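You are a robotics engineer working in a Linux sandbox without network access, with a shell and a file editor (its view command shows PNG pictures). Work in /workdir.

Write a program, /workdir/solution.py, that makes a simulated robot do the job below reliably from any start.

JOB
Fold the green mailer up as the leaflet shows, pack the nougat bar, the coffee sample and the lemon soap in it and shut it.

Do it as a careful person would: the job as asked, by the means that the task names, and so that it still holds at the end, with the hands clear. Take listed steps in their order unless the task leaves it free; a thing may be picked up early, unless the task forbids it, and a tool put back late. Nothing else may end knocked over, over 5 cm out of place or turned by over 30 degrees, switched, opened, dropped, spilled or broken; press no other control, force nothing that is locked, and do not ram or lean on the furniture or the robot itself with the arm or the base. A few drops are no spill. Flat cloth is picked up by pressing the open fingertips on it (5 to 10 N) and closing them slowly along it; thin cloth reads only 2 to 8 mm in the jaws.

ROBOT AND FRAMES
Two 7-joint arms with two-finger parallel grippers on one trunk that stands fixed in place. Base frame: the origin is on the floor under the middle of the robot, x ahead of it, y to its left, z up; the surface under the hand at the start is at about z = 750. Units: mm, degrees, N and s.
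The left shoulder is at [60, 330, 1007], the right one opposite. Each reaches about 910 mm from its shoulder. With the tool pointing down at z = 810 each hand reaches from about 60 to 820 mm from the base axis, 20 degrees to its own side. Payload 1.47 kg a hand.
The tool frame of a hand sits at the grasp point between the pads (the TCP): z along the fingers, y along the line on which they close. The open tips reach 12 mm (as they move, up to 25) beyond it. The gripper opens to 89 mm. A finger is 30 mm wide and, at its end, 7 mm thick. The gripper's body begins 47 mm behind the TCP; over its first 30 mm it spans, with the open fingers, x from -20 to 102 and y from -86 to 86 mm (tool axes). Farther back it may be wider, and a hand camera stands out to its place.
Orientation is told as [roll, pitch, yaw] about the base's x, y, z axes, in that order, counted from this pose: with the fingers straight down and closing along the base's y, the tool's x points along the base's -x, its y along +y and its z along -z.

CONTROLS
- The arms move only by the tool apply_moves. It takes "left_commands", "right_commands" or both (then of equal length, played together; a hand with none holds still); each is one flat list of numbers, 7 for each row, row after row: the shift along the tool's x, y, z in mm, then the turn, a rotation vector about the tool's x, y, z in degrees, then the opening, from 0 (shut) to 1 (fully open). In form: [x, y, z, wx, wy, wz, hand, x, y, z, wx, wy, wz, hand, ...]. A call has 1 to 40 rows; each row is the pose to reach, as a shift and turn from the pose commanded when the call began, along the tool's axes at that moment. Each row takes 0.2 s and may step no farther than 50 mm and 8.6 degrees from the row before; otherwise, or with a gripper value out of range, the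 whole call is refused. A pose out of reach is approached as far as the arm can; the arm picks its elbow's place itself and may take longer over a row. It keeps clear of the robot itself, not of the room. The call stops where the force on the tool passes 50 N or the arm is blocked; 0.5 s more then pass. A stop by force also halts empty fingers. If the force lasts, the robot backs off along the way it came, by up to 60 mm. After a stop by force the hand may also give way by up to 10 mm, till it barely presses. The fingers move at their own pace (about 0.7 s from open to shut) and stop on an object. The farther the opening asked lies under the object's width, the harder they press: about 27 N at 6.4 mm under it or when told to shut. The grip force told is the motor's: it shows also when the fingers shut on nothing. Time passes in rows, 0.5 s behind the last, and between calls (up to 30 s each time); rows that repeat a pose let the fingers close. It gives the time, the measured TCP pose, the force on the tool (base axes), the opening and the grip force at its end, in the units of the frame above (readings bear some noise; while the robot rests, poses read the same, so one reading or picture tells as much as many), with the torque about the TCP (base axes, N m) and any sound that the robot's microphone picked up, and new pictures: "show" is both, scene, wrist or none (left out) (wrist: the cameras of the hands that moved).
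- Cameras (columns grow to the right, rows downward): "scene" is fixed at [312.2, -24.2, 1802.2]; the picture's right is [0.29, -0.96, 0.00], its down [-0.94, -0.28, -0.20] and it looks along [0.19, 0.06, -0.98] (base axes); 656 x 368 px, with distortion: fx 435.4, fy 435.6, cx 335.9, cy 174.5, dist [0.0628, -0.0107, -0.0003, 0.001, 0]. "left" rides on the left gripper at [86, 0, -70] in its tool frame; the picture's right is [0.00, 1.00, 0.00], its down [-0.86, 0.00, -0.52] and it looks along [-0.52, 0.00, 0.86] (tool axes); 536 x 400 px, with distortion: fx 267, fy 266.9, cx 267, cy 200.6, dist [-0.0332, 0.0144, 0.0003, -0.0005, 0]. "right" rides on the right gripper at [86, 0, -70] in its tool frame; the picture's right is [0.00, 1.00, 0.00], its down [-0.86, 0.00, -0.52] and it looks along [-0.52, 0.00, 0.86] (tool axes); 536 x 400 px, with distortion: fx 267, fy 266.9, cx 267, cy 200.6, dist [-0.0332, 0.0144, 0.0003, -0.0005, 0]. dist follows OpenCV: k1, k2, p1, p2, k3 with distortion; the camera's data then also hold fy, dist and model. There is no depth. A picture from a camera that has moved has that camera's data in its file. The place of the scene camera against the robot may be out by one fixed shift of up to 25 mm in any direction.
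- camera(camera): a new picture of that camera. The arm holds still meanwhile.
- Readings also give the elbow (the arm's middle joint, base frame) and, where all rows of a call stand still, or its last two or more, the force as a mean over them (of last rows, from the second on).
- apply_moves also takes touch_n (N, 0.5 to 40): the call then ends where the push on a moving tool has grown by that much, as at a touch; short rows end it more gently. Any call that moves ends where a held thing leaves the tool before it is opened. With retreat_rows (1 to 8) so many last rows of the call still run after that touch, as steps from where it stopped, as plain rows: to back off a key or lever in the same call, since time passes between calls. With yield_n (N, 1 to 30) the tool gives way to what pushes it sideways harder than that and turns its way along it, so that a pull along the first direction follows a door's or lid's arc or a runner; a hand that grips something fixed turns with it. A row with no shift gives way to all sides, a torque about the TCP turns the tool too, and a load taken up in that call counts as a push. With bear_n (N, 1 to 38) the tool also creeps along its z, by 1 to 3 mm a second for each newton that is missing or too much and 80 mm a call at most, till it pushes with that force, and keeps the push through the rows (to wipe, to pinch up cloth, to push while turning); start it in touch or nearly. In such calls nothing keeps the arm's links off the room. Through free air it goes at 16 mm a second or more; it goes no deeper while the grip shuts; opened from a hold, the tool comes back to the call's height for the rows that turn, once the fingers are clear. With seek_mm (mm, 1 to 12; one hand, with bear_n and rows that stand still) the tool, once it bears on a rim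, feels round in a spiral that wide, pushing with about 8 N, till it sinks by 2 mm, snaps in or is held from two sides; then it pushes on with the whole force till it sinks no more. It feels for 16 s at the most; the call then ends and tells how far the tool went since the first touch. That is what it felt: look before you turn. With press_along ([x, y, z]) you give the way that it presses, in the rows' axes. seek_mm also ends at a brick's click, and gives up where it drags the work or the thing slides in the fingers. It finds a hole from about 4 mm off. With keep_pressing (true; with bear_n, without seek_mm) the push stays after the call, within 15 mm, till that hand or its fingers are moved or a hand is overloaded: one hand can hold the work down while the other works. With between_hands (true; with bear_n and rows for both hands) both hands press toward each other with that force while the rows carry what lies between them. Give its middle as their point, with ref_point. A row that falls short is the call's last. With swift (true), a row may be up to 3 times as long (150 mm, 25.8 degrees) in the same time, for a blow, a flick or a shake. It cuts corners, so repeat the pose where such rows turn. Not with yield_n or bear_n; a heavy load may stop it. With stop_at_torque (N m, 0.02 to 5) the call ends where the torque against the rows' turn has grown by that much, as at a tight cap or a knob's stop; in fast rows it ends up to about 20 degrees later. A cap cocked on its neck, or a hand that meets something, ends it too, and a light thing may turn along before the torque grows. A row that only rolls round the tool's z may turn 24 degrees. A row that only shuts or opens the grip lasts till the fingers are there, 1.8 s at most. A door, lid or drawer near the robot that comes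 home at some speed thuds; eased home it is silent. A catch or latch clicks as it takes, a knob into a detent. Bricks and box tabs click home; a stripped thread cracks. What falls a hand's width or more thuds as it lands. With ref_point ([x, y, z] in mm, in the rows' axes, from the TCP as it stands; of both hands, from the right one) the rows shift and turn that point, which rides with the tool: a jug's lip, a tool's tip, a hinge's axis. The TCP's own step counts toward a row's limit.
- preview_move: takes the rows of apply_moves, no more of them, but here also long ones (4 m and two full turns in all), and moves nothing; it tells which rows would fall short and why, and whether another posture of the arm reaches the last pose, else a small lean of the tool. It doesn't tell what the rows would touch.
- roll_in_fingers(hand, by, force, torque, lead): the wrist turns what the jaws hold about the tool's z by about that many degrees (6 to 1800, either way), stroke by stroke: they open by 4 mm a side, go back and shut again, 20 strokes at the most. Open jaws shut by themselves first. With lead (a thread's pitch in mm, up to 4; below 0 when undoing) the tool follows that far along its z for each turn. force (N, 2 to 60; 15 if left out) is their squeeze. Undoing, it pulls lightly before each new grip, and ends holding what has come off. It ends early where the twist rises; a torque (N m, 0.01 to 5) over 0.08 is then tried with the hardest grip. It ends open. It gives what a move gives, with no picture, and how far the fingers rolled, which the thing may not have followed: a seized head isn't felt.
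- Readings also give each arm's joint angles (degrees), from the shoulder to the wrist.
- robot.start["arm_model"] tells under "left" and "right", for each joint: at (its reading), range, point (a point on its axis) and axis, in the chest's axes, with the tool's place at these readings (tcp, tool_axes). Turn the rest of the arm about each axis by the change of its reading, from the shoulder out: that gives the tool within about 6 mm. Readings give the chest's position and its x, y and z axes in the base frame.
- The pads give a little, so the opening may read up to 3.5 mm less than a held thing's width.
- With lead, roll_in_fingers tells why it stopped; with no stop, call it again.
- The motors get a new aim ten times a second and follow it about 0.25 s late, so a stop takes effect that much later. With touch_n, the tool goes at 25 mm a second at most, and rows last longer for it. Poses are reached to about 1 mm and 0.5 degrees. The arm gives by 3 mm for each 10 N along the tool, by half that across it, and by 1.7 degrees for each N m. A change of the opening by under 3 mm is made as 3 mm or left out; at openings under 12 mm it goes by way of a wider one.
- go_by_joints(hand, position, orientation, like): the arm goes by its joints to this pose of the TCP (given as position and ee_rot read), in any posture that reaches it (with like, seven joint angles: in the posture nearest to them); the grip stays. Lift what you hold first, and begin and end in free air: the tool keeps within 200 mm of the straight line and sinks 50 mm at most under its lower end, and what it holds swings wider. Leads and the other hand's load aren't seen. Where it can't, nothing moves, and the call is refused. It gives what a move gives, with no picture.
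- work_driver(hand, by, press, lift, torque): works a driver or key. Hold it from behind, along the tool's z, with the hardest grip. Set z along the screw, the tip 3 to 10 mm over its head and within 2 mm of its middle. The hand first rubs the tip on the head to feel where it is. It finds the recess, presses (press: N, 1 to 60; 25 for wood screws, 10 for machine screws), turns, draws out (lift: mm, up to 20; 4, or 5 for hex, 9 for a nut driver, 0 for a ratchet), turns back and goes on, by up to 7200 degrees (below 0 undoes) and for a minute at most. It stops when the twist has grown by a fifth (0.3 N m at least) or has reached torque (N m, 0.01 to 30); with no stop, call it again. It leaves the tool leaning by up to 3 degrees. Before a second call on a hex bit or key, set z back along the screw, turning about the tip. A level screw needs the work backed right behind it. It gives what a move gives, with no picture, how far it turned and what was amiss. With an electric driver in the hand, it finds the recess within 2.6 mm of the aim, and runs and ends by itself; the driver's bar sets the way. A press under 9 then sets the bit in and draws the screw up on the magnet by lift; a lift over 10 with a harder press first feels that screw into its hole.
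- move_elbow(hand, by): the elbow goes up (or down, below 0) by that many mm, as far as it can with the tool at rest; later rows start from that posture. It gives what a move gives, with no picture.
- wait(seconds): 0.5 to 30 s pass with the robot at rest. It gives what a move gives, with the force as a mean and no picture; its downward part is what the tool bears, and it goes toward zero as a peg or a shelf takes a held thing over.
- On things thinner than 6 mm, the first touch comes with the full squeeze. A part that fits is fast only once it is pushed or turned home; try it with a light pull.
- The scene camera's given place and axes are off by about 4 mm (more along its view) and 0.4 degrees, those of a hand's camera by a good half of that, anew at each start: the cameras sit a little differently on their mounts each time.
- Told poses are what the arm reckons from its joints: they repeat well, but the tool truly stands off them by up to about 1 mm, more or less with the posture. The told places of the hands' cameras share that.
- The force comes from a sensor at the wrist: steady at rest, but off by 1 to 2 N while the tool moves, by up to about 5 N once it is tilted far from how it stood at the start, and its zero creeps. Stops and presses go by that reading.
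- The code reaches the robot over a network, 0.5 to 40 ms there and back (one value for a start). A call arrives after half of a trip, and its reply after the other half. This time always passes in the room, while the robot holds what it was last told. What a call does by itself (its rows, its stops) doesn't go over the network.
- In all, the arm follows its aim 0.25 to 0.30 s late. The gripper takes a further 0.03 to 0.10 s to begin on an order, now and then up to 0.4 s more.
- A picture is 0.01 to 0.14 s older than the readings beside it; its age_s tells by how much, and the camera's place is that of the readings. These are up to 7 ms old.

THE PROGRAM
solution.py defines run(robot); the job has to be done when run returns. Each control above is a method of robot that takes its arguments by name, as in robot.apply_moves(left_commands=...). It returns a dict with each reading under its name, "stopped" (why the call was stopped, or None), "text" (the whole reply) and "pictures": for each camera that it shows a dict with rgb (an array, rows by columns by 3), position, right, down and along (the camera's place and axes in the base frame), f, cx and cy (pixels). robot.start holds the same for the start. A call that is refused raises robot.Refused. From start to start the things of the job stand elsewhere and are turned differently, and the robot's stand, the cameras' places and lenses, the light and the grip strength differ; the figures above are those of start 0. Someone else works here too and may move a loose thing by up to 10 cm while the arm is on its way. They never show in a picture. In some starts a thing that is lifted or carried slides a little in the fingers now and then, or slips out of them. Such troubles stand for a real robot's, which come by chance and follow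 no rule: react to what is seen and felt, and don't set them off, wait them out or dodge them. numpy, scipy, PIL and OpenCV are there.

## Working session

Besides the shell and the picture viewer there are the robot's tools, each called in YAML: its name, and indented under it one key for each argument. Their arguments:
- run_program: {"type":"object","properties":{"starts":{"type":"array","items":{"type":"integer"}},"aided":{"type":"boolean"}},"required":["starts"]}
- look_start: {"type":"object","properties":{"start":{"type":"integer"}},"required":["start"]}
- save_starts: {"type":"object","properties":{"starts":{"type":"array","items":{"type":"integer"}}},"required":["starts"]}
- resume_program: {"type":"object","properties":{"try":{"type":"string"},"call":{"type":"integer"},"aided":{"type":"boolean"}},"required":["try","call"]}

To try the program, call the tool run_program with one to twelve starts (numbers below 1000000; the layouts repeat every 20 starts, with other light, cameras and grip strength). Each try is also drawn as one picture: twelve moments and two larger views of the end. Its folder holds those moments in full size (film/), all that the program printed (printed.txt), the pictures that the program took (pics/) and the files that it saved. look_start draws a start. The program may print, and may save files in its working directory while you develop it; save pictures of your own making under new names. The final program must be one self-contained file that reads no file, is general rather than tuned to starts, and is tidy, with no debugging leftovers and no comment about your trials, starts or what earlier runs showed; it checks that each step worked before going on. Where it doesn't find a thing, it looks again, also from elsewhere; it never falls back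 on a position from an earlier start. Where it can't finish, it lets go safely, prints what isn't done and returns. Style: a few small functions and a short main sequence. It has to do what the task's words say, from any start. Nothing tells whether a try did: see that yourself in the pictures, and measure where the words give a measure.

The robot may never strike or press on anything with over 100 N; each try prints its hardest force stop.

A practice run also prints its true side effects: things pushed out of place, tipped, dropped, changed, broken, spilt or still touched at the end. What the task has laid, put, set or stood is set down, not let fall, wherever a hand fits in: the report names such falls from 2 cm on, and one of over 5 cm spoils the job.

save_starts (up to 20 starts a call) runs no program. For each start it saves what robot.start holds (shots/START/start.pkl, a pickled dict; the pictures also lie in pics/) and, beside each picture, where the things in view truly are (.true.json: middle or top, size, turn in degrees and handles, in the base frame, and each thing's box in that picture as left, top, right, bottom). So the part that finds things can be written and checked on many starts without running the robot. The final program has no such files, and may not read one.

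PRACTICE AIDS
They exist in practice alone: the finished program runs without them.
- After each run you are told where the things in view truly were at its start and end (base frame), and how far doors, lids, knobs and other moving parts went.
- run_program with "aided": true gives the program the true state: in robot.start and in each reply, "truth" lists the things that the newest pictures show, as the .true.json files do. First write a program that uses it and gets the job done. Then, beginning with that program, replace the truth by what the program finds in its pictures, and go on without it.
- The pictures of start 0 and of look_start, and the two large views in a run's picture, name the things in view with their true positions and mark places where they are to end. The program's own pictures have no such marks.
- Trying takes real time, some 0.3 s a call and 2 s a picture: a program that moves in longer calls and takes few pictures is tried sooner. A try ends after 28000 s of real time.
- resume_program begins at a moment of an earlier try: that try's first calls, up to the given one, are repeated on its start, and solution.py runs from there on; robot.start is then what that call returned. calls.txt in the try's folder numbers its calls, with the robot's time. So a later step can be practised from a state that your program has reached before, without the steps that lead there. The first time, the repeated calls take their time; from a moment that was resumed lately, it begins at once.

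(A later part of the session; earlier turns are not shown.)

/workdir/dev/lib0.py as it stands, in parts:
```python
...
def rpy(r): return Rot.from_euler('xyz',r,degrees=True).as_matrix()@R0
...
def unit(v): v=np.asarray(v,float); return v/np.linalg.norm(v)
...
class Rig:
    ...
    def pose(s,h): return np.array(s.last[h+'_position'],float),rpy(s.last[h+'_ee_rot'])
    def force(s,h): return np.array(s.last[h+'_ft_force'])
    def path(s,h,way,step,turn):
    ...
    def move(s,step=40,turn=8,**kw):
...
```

View /workdir/v/a.png

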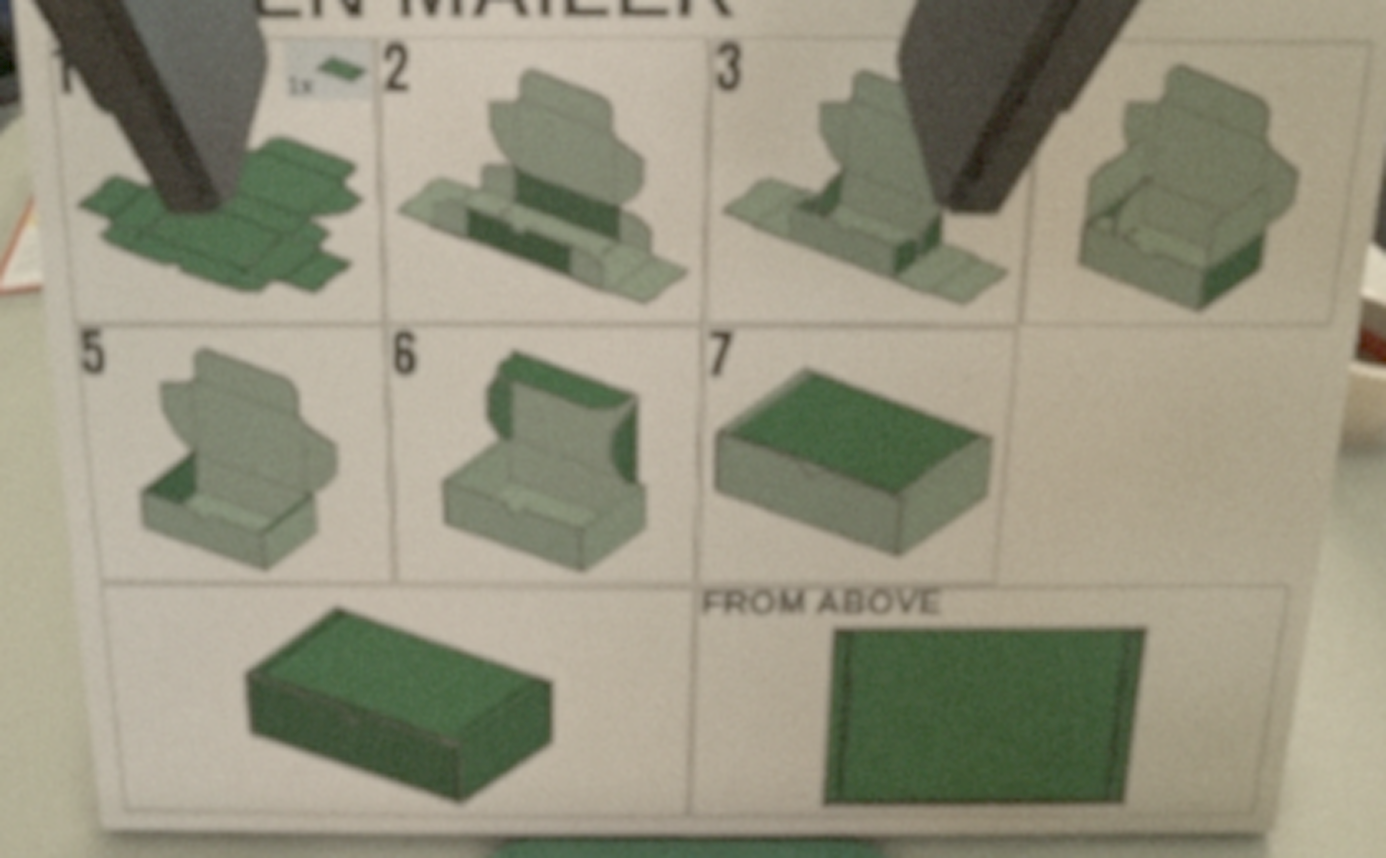

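View /workdir/v/b.png

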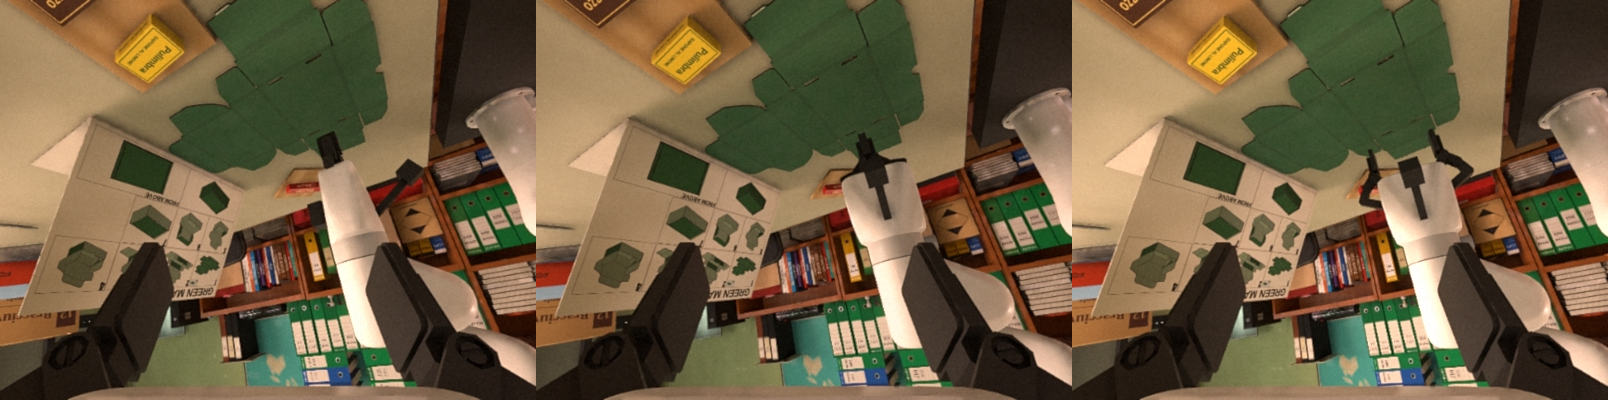

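View /workdir/runs/003_start1/film.png

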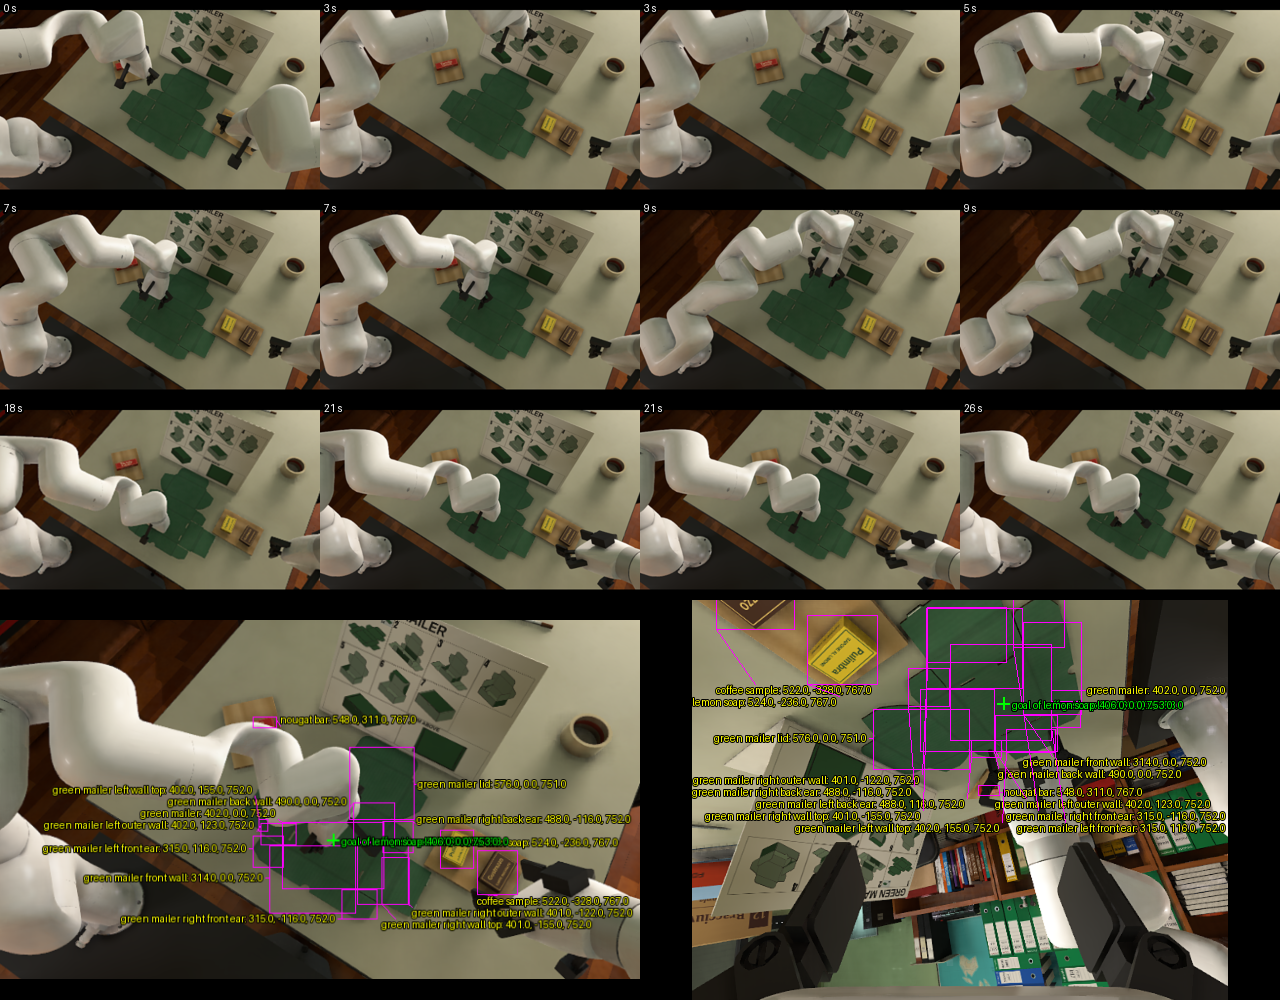

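```bash
cd /workdir; cat > dev/ortho.py <<'E'
import json,cv2,numpy as np
def load(f):
    c=json.load(open(f.replace('.png','.json'))); c['rgb']=cv2.imread(f)[...,::-1].copy()
    for k in('position','right','down','along','dist'): c[k]=np.array(c[k])
    return c
def project(c,P):
    d=P-c['position']; z=d@c['along']; x=d@c['right']/z; y=d@c['down']/z
    k1,k2,p1,p2,k3=c['dist']; r=x*x+y*y; s=1+k1*r+k2*r*r+k3*r**3
    return np.stack([c['cx']+c['f']*(x*s+2*p1*x*y+p2*(r+2*x*x)),c['cy']+c['fy']*(y*s+p1*(r+2*y*y)+2*p2*x*y)],-1)
E
python3 - <<'E'
import sys; sys.path.insert(0,'dev')
from ortho import *
S=3
out=[]
for f,(v0,v1) in [('003',(70,-130)),('005',(270,50))]:
    c=load(f'runs/003_start1/pics/{f}_left.png')
    U,V=np.meshgrid(np.arange(-230,230,1/S),np.arange(v0,v1,-1/S))
    P=np.stack([401.5+V,0.2-U,0*U+753],-1); m=project(c,P).astype(np.float32)
    im=cv2.remap(c['rgb'],m[...,0],m[...,1],cv2.INTER_CUBIC); im=(255*(im/255)**0.6).astype(np.uint8)
    for u in range(-220,230,20):
        cv2.line(im,((u+230)*S,0),((u+230)*S,im.shape[0]),(255,255,255) if u%100==0 else (120,120,200),1); cv2.putText(im,str(u),((u+230)*S+2,12),0,.4,(255,255,0))
    for v in range(-120,290,20):
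        cv2.line(im,(0,(v0-v)*S),(im.shape[1],(v0-v)*S),(255,255,255) if v%100==0 else (120,120,200),1); cv2.putText(im,str(v),(2,(v0-v)*S-2),0,.4,(255,255,0))
    out.append(im)
cv2.imwrite('v/a.png',np.vstack(out[::-1])[...,::-1])
E
cat > dev/lib1.py <<'E'
TIP=24.5
def angles(r):
    return {t['name'][13:]:t['now'] for t in r.get('truth',[]) if 'now' in t}
class Box:
    def __init__(s,truth):
        m=[t for t in truth if t['name']=='green mailer'][0]
        s.R=Rot.from_euler('z',m['yaw']+90,degrees=True).as_matrix(); s.c=np.array([*m['centre'][:2],750.])
    def p(s,u,v,z): return s.c+s.R@[v,-u,z]
    def tip(s,u,v,z,r=(0,0,0),g=0):
        R=s.R@rpy(r); return (s.p(u,v,z)-R[:,2]*TIP,R,g)
    def loc(s,P):
        d=s.R.T@(P-s.c); return np.array([-d[1],d[0],d[2]])
def log(g,b,tag=''):
    r=g.last; o=f'{tag} t={r["clock"]}'
    for h in('left','right'):
        p,R=g.pose(h); f=b.R.T@g.force(h)
        o+=f' | {h[0]} tip {b.loc(p+R[:,2]*TIP).round(1)} F {np.array([-f[1],f[0],f[2]]).round(1)}'
    m=[t for t in r.get('truth',[]) if t['name']=='green mailer']
    print(o,{k:v for k,v in angles(r).items() if abs(v)>0.5},(m[0]['centre'],m[0]['yaw'],m[0]['tilt']) if m else '', ' '.join(l for l in r['text'].split('\n') if 'reach' in l or 'sound' in l or 'clear' in l))
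E
cat > dev/e2.py <<'E'
def run(robot):
    g=Rig(robot); b=Box(robot.start['truth'])
    L=(-20,0,0); Rr=(0,0,0)
    g.move(left=[b.tip(-60,30,100,L),b.tip(-60,30,15,L)],right=[b.tip(100,-136,200),b.tip(55,-136,100),b.tip(55,-136,10)],show='scene'); log(g,b)
    g.move(left=[b.tip(-60,30,-5,L)],touch_n=3,step=3); log(g,b)
    p,R,_=g.cmd['left']
    g.move(left=[(p-[0,0,4],R)],step=1); log(g,b)
    g.move(right=[b.tip(55,-136,-5)],touch_n=2,step=2); log(g,b)
    z=b.loc(g.cmd['right'][0])[2]-TIP+0.6
    for v in np.arange(-134,-128.9,0.5):
        g.move(right=[b.tip(55,v,z)]); log(g,b)
        if g.force('right')[0]<-5: break
    for a in [2,4,6,9,12,16,20,25,30]:
        t=np.radians(a)
        g.move(right=[b.tip(55,v+57*(1-np.cos(t)),z+57*np.sin(t))],step=2,show='scene' if a in(9,30) else 'none'); log(g,b,a)
    for vv in [-110,-100,-90,-80,-75]:
        g.move(right=[b.tip(55,vv,20)],step=3,show='scene'); log(g,b,vv)
    g.move(right=[b.tip(55,-140,20)],step=5,show='both'); log(g,b,'back')
    g.last=robot.wait(seconds=10); log(g,b)
    g.move(right=[b.tip(55,-140,21)],step=5,show='scene'); log(g,b,'back')
    for vv in [-70,-65,-60,-55,-50]:
        g.move(right=[b.tip(55,vv,40)],step=5,show='scene'); log(g,b,vv)
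        g.move(right=[b.tip(55,-130,40)],step=8,show='scene'); log(g,b,'back')
E
cat dev/lib0.py dev/lib1.py dev/e2.py > solution.py
```

```text
(no output)
```

View /workdir/v/a.png

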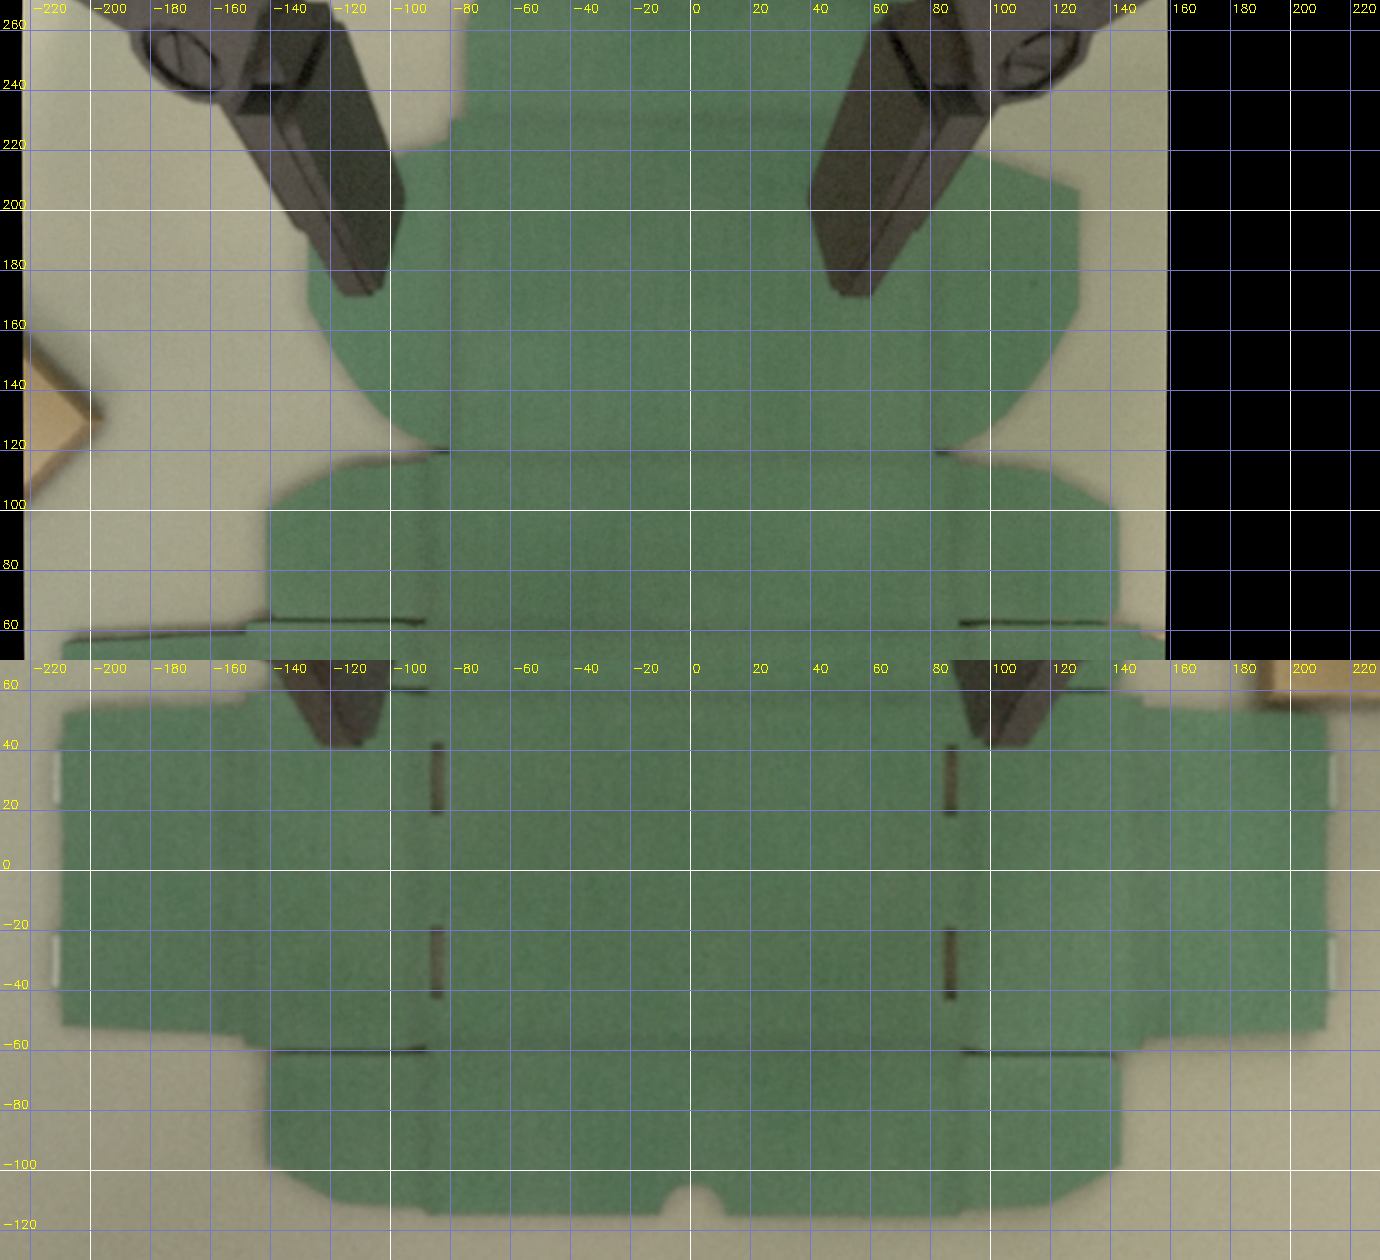

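run_program:
  starts: [1]
  aided: true

```text
start 1: the program ran to its end; ended at 76 s after 42 calls; force stops 0; side effects: sample box is still touched; picture: runs/004_start1/film.png
truly, at the start (base frame, mm): green mailer middle [401.0, 0.0, 751.0], turned -90.0 degrees; nougat bar middle [548.0, 311.0, 767.0], turned -42.0 degrees; green mailer inside top [405.0, 0.0, 753.0], turned -90.0 degrees; coffee sample middle [522.0, -328.0, 767.0], turned -6.0 degrees; lemon soap middle [524.0, -236.0, 767.0], turned 3.0 degrees; green mailer left wall top middle [402.0, 155.0, 751.0], turned to 0.0 degrees (shut 90.0, open 0.0); green mailer left outer wall middle [401.0, 123.0, 751.0], turned to -0.0 degrees (shut 90.0, open 0.0); green mailer left back ear middle [488.0, 116.0, 751.0], turned to 0.0 degrees (shut 90.0, open 0.0); green mailer left inner wall middle [402.0, 187.0, 751.0], turned to 0.0 degrees (shut 90.0, open 0.0); green mailer left front ear middle [315.0, 117.0, 751.0], turned to -0.0 degrees (shut 90.0, open 0.0); green mailer left lid wing middle [577.0, 104.0, 751.0], turned to 0.0 degrees (shut 90.0, open 0.0); green mailer back wall middle [489.0, 0.0, 751.0], turned to -0.0 degrees (shut 90.0, open 0.0); green mailer front wall middle [314.0, 1.0, 751.0], turned to 0.0 degrees (shut 90.0, open 0.0); green mailer lid middle [576.0, 0.0, 751.0], turned to -0.0 degrees (shut 90.0, open 0.0); green mailer right inner wall middle [401.0, -186.0, 751.0], turned to 0.0 degrees (shut 90.0, open 0.0); left sample board middle [548.0, 311.0, 754.0], turned -45.0 degrees
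truly, at the end (base frame, mm): green mailer middle [404.0, 0.0, 751.0], turned -89.0 degrees; nougat bar middle [548.0, 311.0, 767.0], turned -42.0 degrees; green mailer inside top [408.0, 0.0, 753.0], turned -89.0 degrees; coffee sample middle [522.0, -328.0, 767.0], turned -6.0 degrees; lemon soap middle [524.0, -236.0, 767.0], turned 3.0 degrees; green mailer left outer wall middle [402.0, 122.0, 751.0], turned to 0.0 degrees (shut 90.0, open 0.0); green mailer left back ear middle [489.0, 117.0, 752.0], turned to 0.0 degrees (shut 90.0, open 0.0); green mailer back wall middle [492.0, 1.0, 751.0], turned to 0.0 degrees (shut 90.0, open 0.0); green mailer front wall middle [316.0, -1.0, 752.0], turned to 0.0 degrees (shut 90.0, open 0.0); green mailer left wall top middle [402.0, 155.0, 752.0], turned to -0.0 degrees (shut 90.0, open 0.0); green mailer right front ear middle [318.0, -117.0, 752.0], turned to -0.0 degrees (shut 90.0, open 0.0); green mailer left inner wall middle [402.0, 187.0, 752.0], turned to -0.0 degrees (shut 90.0, open 0.0); green mailer left front ear middle [316.0, 115.0, 752.0], turned to 0.0 degrees (shut 90.0, open 0.0); green mailer left lid wing middle [578.0, 105.0, 751.0], turned to 0.0 degrees (shut 90.0, open 0.0); green mailer right outer wall middle [405.0, -123.0, 752.0], turned to -0.0 degrees (shut 90.0, open 0.0); green mailer lid middle [578.0, 2.0, 752.0], turned to -0.0 degrees (shut 90.0, open 0.0)
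truly, parts that move: green mailer left wall top turns from 90 (shut) to 0 (open) degrees: 0 at the start, 0 to 0 on the way, -0 at the end; green mailer left outer wall turns from 90 (shut) to 0 (open) degrees: -0 at the start, -0 to -0 on the way, 0 at the end; green mailer left back ear turns from 90 (shut) to 0 (open) degrees: 0 at the start, 0 to 0 on the way, 0 at the end; green mailer left inner wall turns from 90 (shut) to 0 (open) degrees: 0 at the start, 0 to 0 on the way, -0 at the end; green mailer left front ear turns from 90 (shut) to 0 (open) degrees: -0 at the start, -0 to -0 on the way, 0 at the end; green mailer left lid wing turns from 90 (shut) to 0 (open) degrees: 0 at the start, 0 to 0 on the way, 0 at the end; green mailer back wall turns from 90 (shut) to 0 (open) degrees: -0 at the start, -0 to -0 on the way, 0 at the end; green mailer front wall turns from 90 (shut) to 0 (open) degrees: 0 at the start, 0 to 0 on the way, 0 at the end
  55.3 -109.    20.1] F [-0.4 -0.2 -0.3] {} ([404.0, 0.0, 751.0], -89.0, 0) 
-100 t=28.1 | l tip [-59.9  30.4   4. ] F [-0.3  1.1  3.2] | r tip [  55.3 -100.    19.6] F [-0.5 -0.2 -0.3] {} ([404.0, 0.0, 751.0], -89.0, 0) 
-90 t=29.5 | l tip [-59.9  30.4   4. ] F [-0.1  1.1  3.2] | r tip [ 55.3 -89.5  19.7] F [-0.4  0.1 -0.2] {} ([404.0, 0.0, 751.0], -89.0, 0) 
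-80 t=30.9 | l tip [-59.9  30.4   4. ] F [-0.3  1.1  3.3] | r tip [ 55.7 -79.7  20. ] F [-0.5 -0.1 -0.4] {} ([404.0, 0.0, 751.0], -89.0, 0) 
-75 t=31.8 | l tip [-59.9  30.4   4. ] F [-0.2  1.1  2.9] | r tip [ 55.2 -75.1  19.7] F [-0.3 -0.1 -0.4] {} ([404.0, 0.0, 751.0], -89.0, 0) 
back t=35.0 | l tip [-59.9  30.4   4. ] F [-0.   0.7  3.3] | r tip [  55.1 -139.6   19.9] F [-0.4 -0.2  0.1] {} ([404.0, 0.0, 751.0], -89.0, 0) 
 t=45.5 | l tip [-59.9  30.4   4. ] F [-0.3  0.9  3.4] | r tip [  55.6 -140.1   19.9] F [-0.2  0.  -0.3] {} ([404.0, 0.0, 751.0], -89.0, 0) 
back t=46.3 | l tip [-59.9  30.4   4. ] F [-0.5  1.   3.3] | r tip [  55.5 -140.2   20.8] F [-0.2 -0.1 -0.3] {} ([404.0, 0.0, 751.0], -89.0, 0) 
-70 t=49.8 | l tip [-59.9  30.3   4. ] F [-0.1  0.7  3.4] | r tip [ 55.4 -69.9  39.7] F [-0.4  0.  -0.1] {} ([404.0, 0.0, 751.0], -89.0, 0) 
back t=52.0 | l tip [-59.9  30.3   4. ] F [-0.   0.9  3.3] | r tip [  55.3 -129.9   39.9] F [-0.5  0.1  0. ] {} ([404.0, 0.0, 751.0], -89.0, 0) 
-65 t=55.2 | l tip [-59.9  30.3   4. ] F [-0.1  0.7  3.3] | r tip [ 55.4 -64.5  40.7] F [-0.4  0.1 -0.4] {} ([404.0, 0.0, 751.0], -89.0, 0) 
back t=57.5 | l tip [-59.9  30.3   4. ] F [-0.4  0.6  3.4] | r tip [  55.1 -129.9   39.6] F [-0.3 -0.1 -0.2] {} ([404.0, 0.0, 751.0], -89.0, 0) 
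-60 t=60.9 | l tip [-59.9  30.3   4. ] F [-0.1  0.4  3.5] | r tip [ 55.2 -59.6  39.9] F [-0.4  0.2 -0.1] {} ([404.0, 0.0, 751.0], -89.0, 0) 
back t=63.3 | l tip [-59.9  30.3   4. ] F [0.4 0.8 3.1] | r tip [  55.2 -129.6   39.8] F [-0.4  0.  -0.3] {} ([404.0, 0.0, 751.0], -89.0, 0) 
-55 t=66.9 | l tip [-59.9  30.3   4. ] F [-0.1  0.2  3.4] | r tip [ 55.6 -55.   39.9] F [-0.1  0.  -0.1] {} ([404.0, 0.0, 751.0], -89.0, 0) 
back t=69.4 | l tip [-59.9  30.3   4. ] F [-0.   0.3  3.1] | r tip [  55.7 -130.1   39.8] F [-0.   0.3 -0.3] {} ([404.0, 0.0, 751.0], -89.0, 0) 
-50 t=73.2 | l tip [-59.9  30.3   4. ] F [-0.1  0.3  3.4] | r tip [ 55.4 -49.8  40.1] F [-0.4 -0.1 -0.3] {} ([404.0, 0.0, 751.0], -89.0, 0) 
back t=75.8 | l tip [-59.9  30.3   4. ] F [0.1 0.4 3.2] | r tip [  55.6 -129.9   40. ] F [-0.1  0.2 -0.2] {} ([404.0, 0.0, 751.0], -89.0, 0)
```

```bash
cd /workdir; head -26 runs/004_start1/printed.txt | cut -c1-170
```

```text
 t=3.3 | l tip [-60.4  29.6  14.8] F [-0.2  0.6  1. ] | r tip [  55.  -136.3   10.1] F [-0.3  0.  -0.3] {} ([401.0, 0.0, 751.0], -90.0, 0) 
STOP stopped in row 6 (left hand): the force on the tool changed by as much as was asked; the commanded pose now lies on the row's line, as far along as the tool got
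 t=5.1 | l tip [-60.1  30.    4.2] F [-0.2  0.5  1.6] | r tip [  54.7 -135.9   10.3] F [-0.5 -0.1 -0.2] {} ([402.0, 1.0, 751.0], -90.0, 0) 
 t=6.5 | l tip [-59.9  30.4   3.3] F [-2.3 -2.5 10.2] | r tip [  54.7 -136.    10.3] F [-0.4 -0.3 -0.2] {} ([402.0, 0.0, 751.0], -90.0, 0) 
STOP stopped in row 8 (right hand): the force on the tool changed by as much as was asked; the commanded pose now lies on the row's line, as far along as the tool got
 t=8.5 | l tip [-59.8  30.3   4. ] F [-0.6  0.   2.9] | r tip [  54.3 -135.9   -0.2] F [-0.3  0.   0.1] {} ([402.0, 0.0, 751.0], -90.0, 0) 
 t=9.3 | l tip [-59.8  30.2   4. ] F [-0.6  0.   3.1] | r tip [  55.9 -133.9   -0.4] F [-0.1  0.2  0. ] {} ([402.0, 0.0, 751.0], -90.0, 0) 
 t=10.0 | l tip [-59.8  30.3   4. ] F [-0.5  0.   3.1] | r tip [  55.4 -133.1   -0.4] F [-0.2  0.1 -0.2] {} ([402.0, 0.0, 751.0], -90.0, 0) 
 t=10.8 | l tip [-59.8  30.3   4. ] F [-0.2 -0.3  3.2] | r tip [  55.4 -133.1   -0.4] F [-0.2  0.1 -0.2] {} ([402.0, 0.0, 751.0], -90.0, 0) 
 t=11.5 | l tip [-59.8  30.3   4. ] F [-0.2  0.1  3.1] | r tip [  55.4 -133.1   -0.4] F [-0.1  0.2 -0.1] {} ([402.0, 0.0, 751.0], -90.0, 0) 
 t=12.3 | l tip [-59.8  30.3   4. ] F [-0.3  0.1  3.3] | r tip [ 5.570e+01 -1.318e+02 -1.000e-01] F [-0.3  0.1 -0.3] {} ([402.0, 0.0, 751.0], -90.0, 0) 
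 t=13.0 | l tip [-59.8  30.3   4. ] F [-0.1  0.   3.3] | r tip [ 5.570e+01 -1.318e+02 -1.000e-01] F [-0.2  0.1 -0.2] {} ([402.0, 0.0, 751.0], -90.0, 0) 
 t=13.8 | l tip [-59.8  30.3   4. ] F [-0.2 -0.3  3.2] | r tip [  55.  -130.9   -0.2] F [-0.4 -0.1 -0.3] {} ([402.0, 0.0, 751.0], -90.0, 0) 
 t=14.5 | l tip [-59.8  30.3   4. ] F [-0.3  0.2  3. ] | r tip [  55.  -130.9   -0.2] F [-0.6 -0.3 -0.3] {} ([402.0, 0.0, 751.0], -90.0, 0) 
 t=15.3 | l tip [-60.1  30.4   4. ] F [-0.8  0.4  3.1] | r tip [  55.6 -129.9   -0.3] F [-0.1 -0.7 -0.1] {} ([403.0, 0.0, 751.0], -90.0, 0) 
 t=16.1 | l tip [-60.1  30.4   4. ] F [-0.7  0.3  3.1] | r tip [  55.6 -129.9   -0.3] F [ 0.1 -0.8 -0.2] {} ([403.0, 0.0, 751.0], -90.0, 0) 
 t=16.8 | l tip [-60.1  30.6   4.1] F [-0.8  0.5  3.2] | r tip [  55.4 -129.4   -0.3] F [ 0.4 -1.4 -0.3] {} ([403.0, 0.0, 751.0], -90.0, 0) 
2 t=17.6 | l tip [-59.9  30.5   4.1] F [-0.2  1.2  2.8] | r tip [  55.6 -128.9    2.4] F [-0.4 -0.3 -0.2] {} ([404.0, 0.0, 751.0], -89.0, 0) 
4 t=18.3 | l tip [-59.9  30.5   4. ] F [-0.4  1.2  3. ] | r tip [  56.  -128.7    4.4] F [-0.1  0.  -0.1] {} ([404.0, 0.0, 751.0], -89.0, 0) 
6 t=19.1 | l tip [-59.9  30.5   4. ] F [-0.6  1.2  2.9] | r tip [  55.8 -128.9    6.5] F [-0.1 -0.6 -0.1] {} ([404.0, 0.0, 751.0], -89.0, 0) 
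9 t=20.0 | l tip [-59.9  30.5   4. ] F [-0.3  1.3  3. ] | r tip [  55.2 -127.7    8.9] F [-0.4  0.  -0.4] {} ([404.0, 0.0, 751.0], -89.0, 0) 
12 t=21.0 | l tip [-59.9  30.5   4. ] F [-0.5  1.3  3.2] | r tip [  55.5 -128.2   12.2] F [-0.1  0.  -0.3] {} ([404.0, 0.0, 751.0], -89.0, 0) 
16 t=21.9 | l tip [-59.9  30.5   4. ] F [-0.2  1.3  3.1] | r tip [  55.7 -126.7   15.7] F [-0.2  0.  -0.2] {} ([404.0, 0.0, 751.0], -89.0, 0) 
20 t=22.9 | l tip [-59.9  30.5   4. ] F [-0.3  1.3  3. ] | r tip [  55.2 -125.3   20.3] F [-0.5  0.3 -0.2] {} ([404.0, 0.0, 751.0], -89.0, 0) 
25 t=24.0 | l tip [-59.9  30.5   4. ] F [-0.4  1.4  3.2] | r tip [  55.4 -123.9   24. ] F [-0.5  0.  -0.4] {} ([404.0, 0.0, 751.0], -89.0, 0) 
30 t=25.2 | l tip [-59.9  30.5   4. ] F [-0.2  1.4  3.1] | r tip [  55.3 -121.3   29.2] F [-0.3  0.  -0.5] {} ([404.0, 0.0, 751.0], -89.0, 0) 
```

```bash
cd /workdir; python3 - <<'E'
s=open('dev/lib1.py').read()
s='''import builtins
np.set_printoptions(suppress=True,linewidth=200)
_L=open('log.txt','w')
def print(*a): builtins.print(*a,file=_L,flush=True)
'''+s
open('dev/lib1.py','w').write(s)
E
cat > dev/e2.py <<'E'
def run(robot):
    g=Rig(robot); b=Box(robot.start['truth'])
    L=(-20,0,0); Rr=(0,0,0)
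    g.move(left=[b.tip(-60,30,100,L),b.tip(-60,30,8,L)],right=[b.tip(100,-136,200),b.tip(55,-136,100),b.tip(55,-136,10)]); log(g,b)
    g.move(right=[b.tip(55,-136,-5)],touch_n=2,step=2); log(g,b)
    z=b.loc(g.cmd['right'][0])[2]-TIP+0.5
    g.move(left=[(None,None)]*8,bear_n=20,keep_pressing=True); log(g,b); print(g.last['text'].split('\n')[-1])
    g.move(right=[b.tip(55,-131,z)]); log(g,b)
    g.move(right=[(None,None)]*6,bear_n=6,press_along=[-1,0,0]); log(g,b); print(g.last['text'].split('\n')[-1])
    for k in range(8):
        g.move(right=[(g.cmd['right'][0]+[0,0,2.5],None)],step=.8,bear_n=6,press_along=[-1,0,0]); log(g,b,k)
        if g.force('right')[0]>-1.5: break
    g.last=robot.camera(camera='scene'); log(g,b)
    g.cmd['right'][0]=g.pose('right')[0]
    for vv in [-115,-100,-90,-80,-75]:
        g.move(right=[b.tip(55,vv,15)],step=3); log(g,b,vv)
    g.move(right=[b.tip(55,-140,20)],step=5,show='both'); log(g,b,'back')
    g.last=robot.wait(seconds=10); log(g,b)
    for vv in [-70,-65,-60,-55,-50]:
        g.move(right=[b.tip(55,vv,30)],step=5); log(g,b,vv)
        g.move(right=[b.tip(55,-130,30)],step=8); log(g,b,'back')
E
cat dev/lib0.py dev/lib1.py dev/e2.py > solution.py
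```

```text
(no output)
```

run_program:
  starts: [1]
  aided: true

```text
start 1: the program crashed; ended at 15 s after 10 calls; force stops 0; side effects: sample box is still touched; picture: runs/005_start1/film.png
truly, at the start (base frame, mm): green mailer middle [401.0, 0.0, 751.0], turned -90.0 degrees; nougat bar middle [548.0, 311.0, 767.0], turned -42.0 degrees; green mailer inside top [405.0, 0.0, 753.0], turned -90.0 degrees; coffee sample middle [522.0, -328.0, 767.0], turned -6.0 degrees; lemon soap middle [524.0, -236.0, 767.0], turned 3.0 degrees; green mailer left wall top middle [402.0, 155.0, 751.0], turned to 0.0 degrees (shut 90.0, open 0.0); green mailer left outer wall middle [401.0, 123.0, 751.0], turned to -0.0 degrees (shut 90.0, open 0.0); green mailer left back ear middle [488.0, 116.0, 751.0], turned to 0.0 degrees (shut 90.0, open 0.0); green mailer left inner wall middle [402.0, 187.0, 751.0], turned to 0.0 degrees (shut 90.0, open 0.0); green mailer left front ear middle [315.0, 117.0, 751.0], turned to -0.0 degrees (shut 90.0, open 0.0); green mailer left lid wing middle [577.0, 104.0, 751.0], turned to 0.0 degrees (shut 90.0, open 0.0); green mailer back wall middle [489.0, 0.0, 751.0], turned to -0.0 degrees (shut 90.0, open 0.0); green mailer front wall middle [314.0, 1.0, 751.0], turned to 0.0 degrees (shut 90.0, open 0.0); green mailer lid middle [576.0, 0.0, 751.0], turned to -0.0 degrees (shut 90.0, open 0.0); green mailer right inner wall middle [401.0, -186.0, 751.0], turned to 0.0 degrees (shut 90.0, open 0.0); left sample board middle [548.0, 311.0, 754.0], turned -45.0 degrees
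truly, at the end (base frame, mm): green mailer middle [407.0, -3.0, 751.0], turned -89.0 degrees; nougat bar middle [548.0, 311.0, 767.0], turned -42.0 degrees; green mailer inside top [411.0, -3.0, 753.0], turned -89.0 degrees; coffee sample middle [523.0, -329.0, 767.0], turned -6.0 degrees; lemon soap middle [527.0, -237.0, 767.0], turned 3.0 degrees; green mailer left outer wall middle [405.0, 119.0, 751.0], turned to 0.0 degrees (shut 90.0, open 0.0); green mailer front wall middle [319.0, -5.0, 752.0], turned to 0.3 degrees (shut 90.0, open 0.0); green mailer left back ear middle [492.0, 114.0, 752.0], turned to 0.0 degrees (shut 90.0, open 0.0); green mailer right front ear middle [322.0, -121.0, 752.0], turned to 0.0 degrees (shut 90.0, open 0.0); green mailer back wall middle [495.0, -2.0, 751.0], turned to 0.0 degrees (shut 90.0, open 0.0); green mailer left wall top middle [405.0, 151.0, 752.0], turned to -0.0 degrees (shut 90.0, open 0.0); green mailer left inner wall middle [404.0, 183.0, 752.0], turned to -0.0 degrees (shut 90.0, open 0.0); green mailer left front ear middle [319.0, 111.0, 752.0], turned to 0.0 degrees (shut 90.0, open 0.0); green mailer right outer wall middle [408.0, -126.0, 752.0], turned to 0.0 degrees (shut 90.0, open 0.0); green mailer left lid wing middle [581.0, 102.0, 752.0], turned to 0.0 degrees (shut 90.0, open 0.0); green mailer lid middle [581.0, -1.0, 752.0], turned to -0.0 degrees (shut 90.0, open 0.0)
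truly, parts that move: green mailer left wall top turns from 90 (shut) to 0 (open) degrees: 0 at the start, 0 to 0 on the way, -0 at the end; green mailer left outer wall turns from 90 (shut) to 0 (open) degrees: -0 at the start, -0 to -0 on the way, 0 at the end; green mailer left back ear turns from 90 (shut) to 0 (open) degrees: 0 at the start, 0 to 0 on the way, 0 at the end; green mailer left inner wall turns from 90 (shut) to 0 (open) degrees: 0 at the start, 0 to 0 on the way, -0 at the end; green mailer left front ear turns from 90 (shut) to 0 (open) degrees: -0 at the start, -0 to -0 on the way, 0 at the end; green mailer left lid wing turns from 90 (shut) to 0 (open) degrees: 0 at the start, 0 to 0 on the way, 0 at the end; green mailer back wall turns from 90 (shut) to 0 (open) degrees: -0 at the start, -0 to -0 on the way, 0 at the end; green mailer front wall turns from 90 (shut) to 0 (open) degrees: 0 at the start, 0 to 5.8 on the way, 0.3 at the end
Traceback (most recent call last):
  File "solution.py", line 81, in run
    g.last=robot.camera(camera='scene'); log(g,b)
                                         ~~~^^^^^
  File "solution.py", line 63, in log
    r=g.last; o=f'{tag} t={r["clock"]}'
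                           ~^^^^^^^^^
KeyError: 'clock'
```

```bash
cd /workdir; d=$(ls -d runs/*|tail -1); ls $d; cut -c1-250 $d/log.txt
```

```text
calls.txt
film
film.png
log.txt
pics
printed.txt
solution.py
 t=3.4 | l tip [-59.9  29.4   8. ] F [-0.3  0.5  0.8] | r tip [  55.  -136.1    9.9] F [-0.4  0.  -0.5] {} ([401.0, 0.0, 751.0], -90.0, 0) 
STOP stopped in row 7 (right hand): the force on the tool changed by as much as was asked; the commanded pose now lies on the row's line, as far along as the tool got
 t=5.4 | l tip [-59.9  29.4   8. ] F [-0.1  0.6  0.7] | r tip [  54.8 -135.5   -0.3] F [-0.2 -0.1  0. ] {} ([401.0, 0.0, 751.0], -90.0, 0) 
 t=7.6 | l tip [-55.8  31.7   3. ] F [-4.7 -3.9 18.5] | r tip [  54.8 -135.7   -0.2] F [-0.3  0.  -0.2] {} ([404.0, -2.0, 751.0], -90.0, 0) 
chest axes: [[1.0, 0.0, 0.0003], [0.0, 1.0, -0.0001], [-0.0003, 0.0001, 1.0]]
 t=8.3 | l tip [-55.6  31.7   3. ] F [-4.6 -3.6 18.2] | r tip [  54.7 -131.5    0. ] F [-0.1  0.  -0.4] {} ([404.0, -2.0, 751.0], -90.0, 0) 
 t=10.1 | l tip [-55.3  32.7   3.1] F [-5.5 -3.  19.7] | r tip [  56.1 -127.2    0. ] F [ 1.5 -5.2  1.8] {} ([405.0, -3.0, 751.0], -90.0, 0) 
chest axes: [[1.0, 0.0, 0.0005], [0.0, 1.0, 0.0], [-0.0005, 0.0, 1.0]]
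0 t=11.4 | l tip [-54.8  33.4   2.9] F [-4.5 -1.5 18.6] | r tip [  56.6 -126.     0.8] F [ 1.2 -5.8 -0.7] {'front wall': 1.2} ([406.0, -3.0, 751.0], -89.0, 0) 
1 t=12.8 | l tip [-54.8  33.5   2.9] F [-4.6 -1.3 18.7] | r tip [  56.9 -125.9    3.2] F [ 1.9 -5.7 -1.3] {'front wall': 3.4} ([406.0, -3.0, 751.0], -89.0, 0) 
2 t=14.1 | l tip [-54.7  33.6   2.9] F [-4.2 -1.1 18.7] | r tip [  56.9 -125.5    5.6] F [ 1.6 -5.2 -1.9] {'front wall': 5.8} ([406.0, -3.0, 751.0], -89.0, 0) 
3 t=15.5 | l tip [-54.6  33.9   2.9] F [-3.8 -1.1 18.9] | r tip [  54.9 -121.4   10.1] F [-0.3 -0.1 -0.5] {} ([407.0, -3.0, 751.0], -89.0, 0) 
```

```bash
cd /workdir; cat >> dev/lib1.py <<'E'
def snap(g,c='scene'):
    r=g.r.camera(camera=c)
    if 'truth' in r: g.last['truth']=r['truth']
    return r
def along(g,h,d): return [float(x) for x in g.cmd[h][1].T@unit(d)]
E
cat > dev/e2.py <<'E'
def run(robot):
    g=Rig(robot); b=Box(robot.start['truth'])
    L=(-20,0,0); Rr=(0,0,0)
    g.move(left=[b.tip(-60,30,100,L),b.tip(-60,30,8,L)],right=[b.tip(100,-136,200),b.tip(55,-136,100),b.tip(55,-136,10)]); log(g,b)
    g.move(right=[b.tip(55,-136,-5)],touch_n=2,step=2); log(g,b)
    z=b.loc(g.cmd['right'][0])[2]-TIP+0.3
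    g.move(left=[(None,None)]*8,bear_n=25,keep_pressing=True,press_along=along(g,'left',[0,0,-1])); log(g,b)
    g.move(right=[b.tip(55,-131,z)]); log(g,b)
    g.move(right=[(None,None)]*6,bear_n=11,press_along=[-1,0,0]); log(g,b)
    for k in range(12):
        g.move(right=[(g.cmd['right'][0]+[0,0,2.5],None)],step=.8,bear_n=11 if k<5 else 6,press_along=[-1,0,0]); log(g,b,k)
        if g.force('right')[0]>-1.5: break
    snap(g); log(g,b)
    g.cmd['right'][0]=g.pose('right')[0]
    for vv in [-110,-100,-90,-80,-75]:
        g.move(right=[b.tip(55,vv,25)],step=3); log(g,b,vv)
    g.move(right=[b.tip(55,-140,20)],step=5,show='both'); log(g,b,'back')
    g.last=robot.wait(seconds=10); log(g,b)
    for vv in [-70,-65,-60,-55,-50]:
        g.move(right=[b.tip(55,vv,30)],step=5); log(g,b,vv)
        g.move(right=[b.tip(55,-130,30)],step=8); log(g,b,'back')
E
cat dev/lib0.py dev/lib1.py dev/e2.py > solution.py
```

```text
(no output)
```

run_program:
  starts: [4]
  aided: true

```text
start 4: the program ran to its end; ended at 66 s after 27 calls; force stops 0; side effects: sample box is still touched; picture: runs/006_start4/film.png
truly, at the start (base frame, mm): green mailer middle [495.0, 72.0, 751.0], turned -56.0 degrees; nougat bar middle [657.0, 424.0, 767.0], turned -16.0 degrees; green mailer inside top [498.0, 74.0, 753.0], turned -56.0 degrees; coffee sample middle [544.0, -314.0, 767.0], turned -38.0 degrees; lemon soap middle [595.0, -238.0, 767.0], turned -29.0 degrees; green mailer right front ear middle [487.0, -73.0, 751.0], turned to -0.0 degrees (shut 90.0, open 0.0); green mailer right wall top middle [581.0, -57.0, 751.0], turned to 0.0 degrees (shut 90.0, open 0.0); green mailer front wall middle [422.0, 23.0, 751.0], turned to 0.0 degrees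 (shut 90.0, open 0.0); green mailer right outer wall middle [563.0, -30.0, 751.0], turned to -0.0 degrees (shut 90.0, open 0.0); green mailer right inner wall middle [599.0, -83.0, 751.0], turned to 0.0 degrees (shut 90.0, open 0.0); right sample board middle [569.0, -277.0, 754.0], turned -34.0 degrees; green mailer left outer wall middle [427.0, 174.0, 751.0], turned to -0.0 degrees (shut 90.0, open 0.0); green mailer left wall top middle [409.0, 201.0, 751.0], turned to 0.0 degrees (shut 90.0, open 0.0); green mailer left inner wall middle [391.0, 227.0, 751.0], turned to 0.0 degrees (shut 90.0, open 0.0); green mailer left back ear middle [502.0, 217.0, 751.0], turned to 0.0 degrees (shut 90.0, open 0.0); green mailer left front ear middle [358.0, 120.0, 751.0], turned to -0.0 degrees (shut 90.0, open 0.0)
truly, at the end (base frame, mm): green mailer middle [506.0, 74.0, 751.0], turned -53.0 degrees; nougat bar middle [657.0, 424.0, 767.0], turned -16.0 degrees; green mailer inside top [509.0, 76.0, 753.0], turned -53.0 degrees; coffee sample middle [544.0, -314.0, 767.0], turned -38.0 degrees; lemon soap middle [595.0, -238.0, 767.0], turned -29.0 degrees; green mailer left outer wall middle [432.0, 171.0, 752.0], turned to 0.1 degrees (shut 90.0, open 0.0); green mailer left back ear middle [504.0, 219.0, 752.0], turned to 0.1 degrees (shut 90.0, open 0.0); green mailer front wall middle [436.0, 21.0, 752.0], turned to 1.0 degrees (shut 90.0, open 0.0); green mailer back wall middle [576.0, 128.0, 751.0], turned to 0.0 degrees (shut 90.0, open 0.0); green mailer left wall top middle [412.0, 197.0, 752.0], turned to -0.0 degrees (shut 90.0, open 0.0); green mailer right front ear middle [508.0, -71.0, 752.0], turned to 0.1 degrees (shut 90.0, open 0.0); green mailer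 left inner wall middle [393.0, 222.0, 752.0], turned to -0.0 degrees (shut 90.0, open 0.0); green mailer left front ear middle [367.0, 113.0, 752.0], turned to 0.0 degrees (shut 90.0, open 0.0); green mailer left lid wing middle [583.0, 263.0, 752.0], turned to 0.0 degrees (shut 90.0, open 0.0); green mailer lid middle [645.0, 180.0, 752.0], turned to -0.0 degrees (shut 90.0, open 0.0); green mailer right outer wall middle [581.0, -23.0, 752.0], turned to 0.1 degrees (shut 90.0, open 0.0)
truly, parts that move: green mailer right front ear turns from 90 (shut) to 0 (open) degrees: -0 at the start, -0 to 0.1 on the way, 0.1 at the end; green mailer right wall top turns from 90 (shut) to 0 (open) degrees: 0 at the start, 0 to 0 on the way, -0 at the end; green mailer front wall turns from 90 (shut) to 0 (open) degrees: 0 at the start, 0 to 3.7 on the way, 1 at the end; green mailer right outer wall turns from 90 (shut) to 0 (open) degrees: -0 at the start, -0 to 0.1 on the way, 0.1 at the end; green mailer right inner wall turns from 90 (shut) to 0 (open) degrees: 0 at the start, 0 to 0 on the way, 0 at the end; green mailer left outer wall turns from 90 (shut) to 0 (open) degrees: -0 at the start, -0 to 0.1 on the way, 0.1 at the end; green mailer left wall top turns from 90 (shut) to 0 (open) degrees: 0 at the start, 0 to 0 on the way, -0 at the end; green mailer left inner wall turns from 90 (shut) to 0 (open) degrees: 0 at the start, 0 to 0 on the way, -0 at the end
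```

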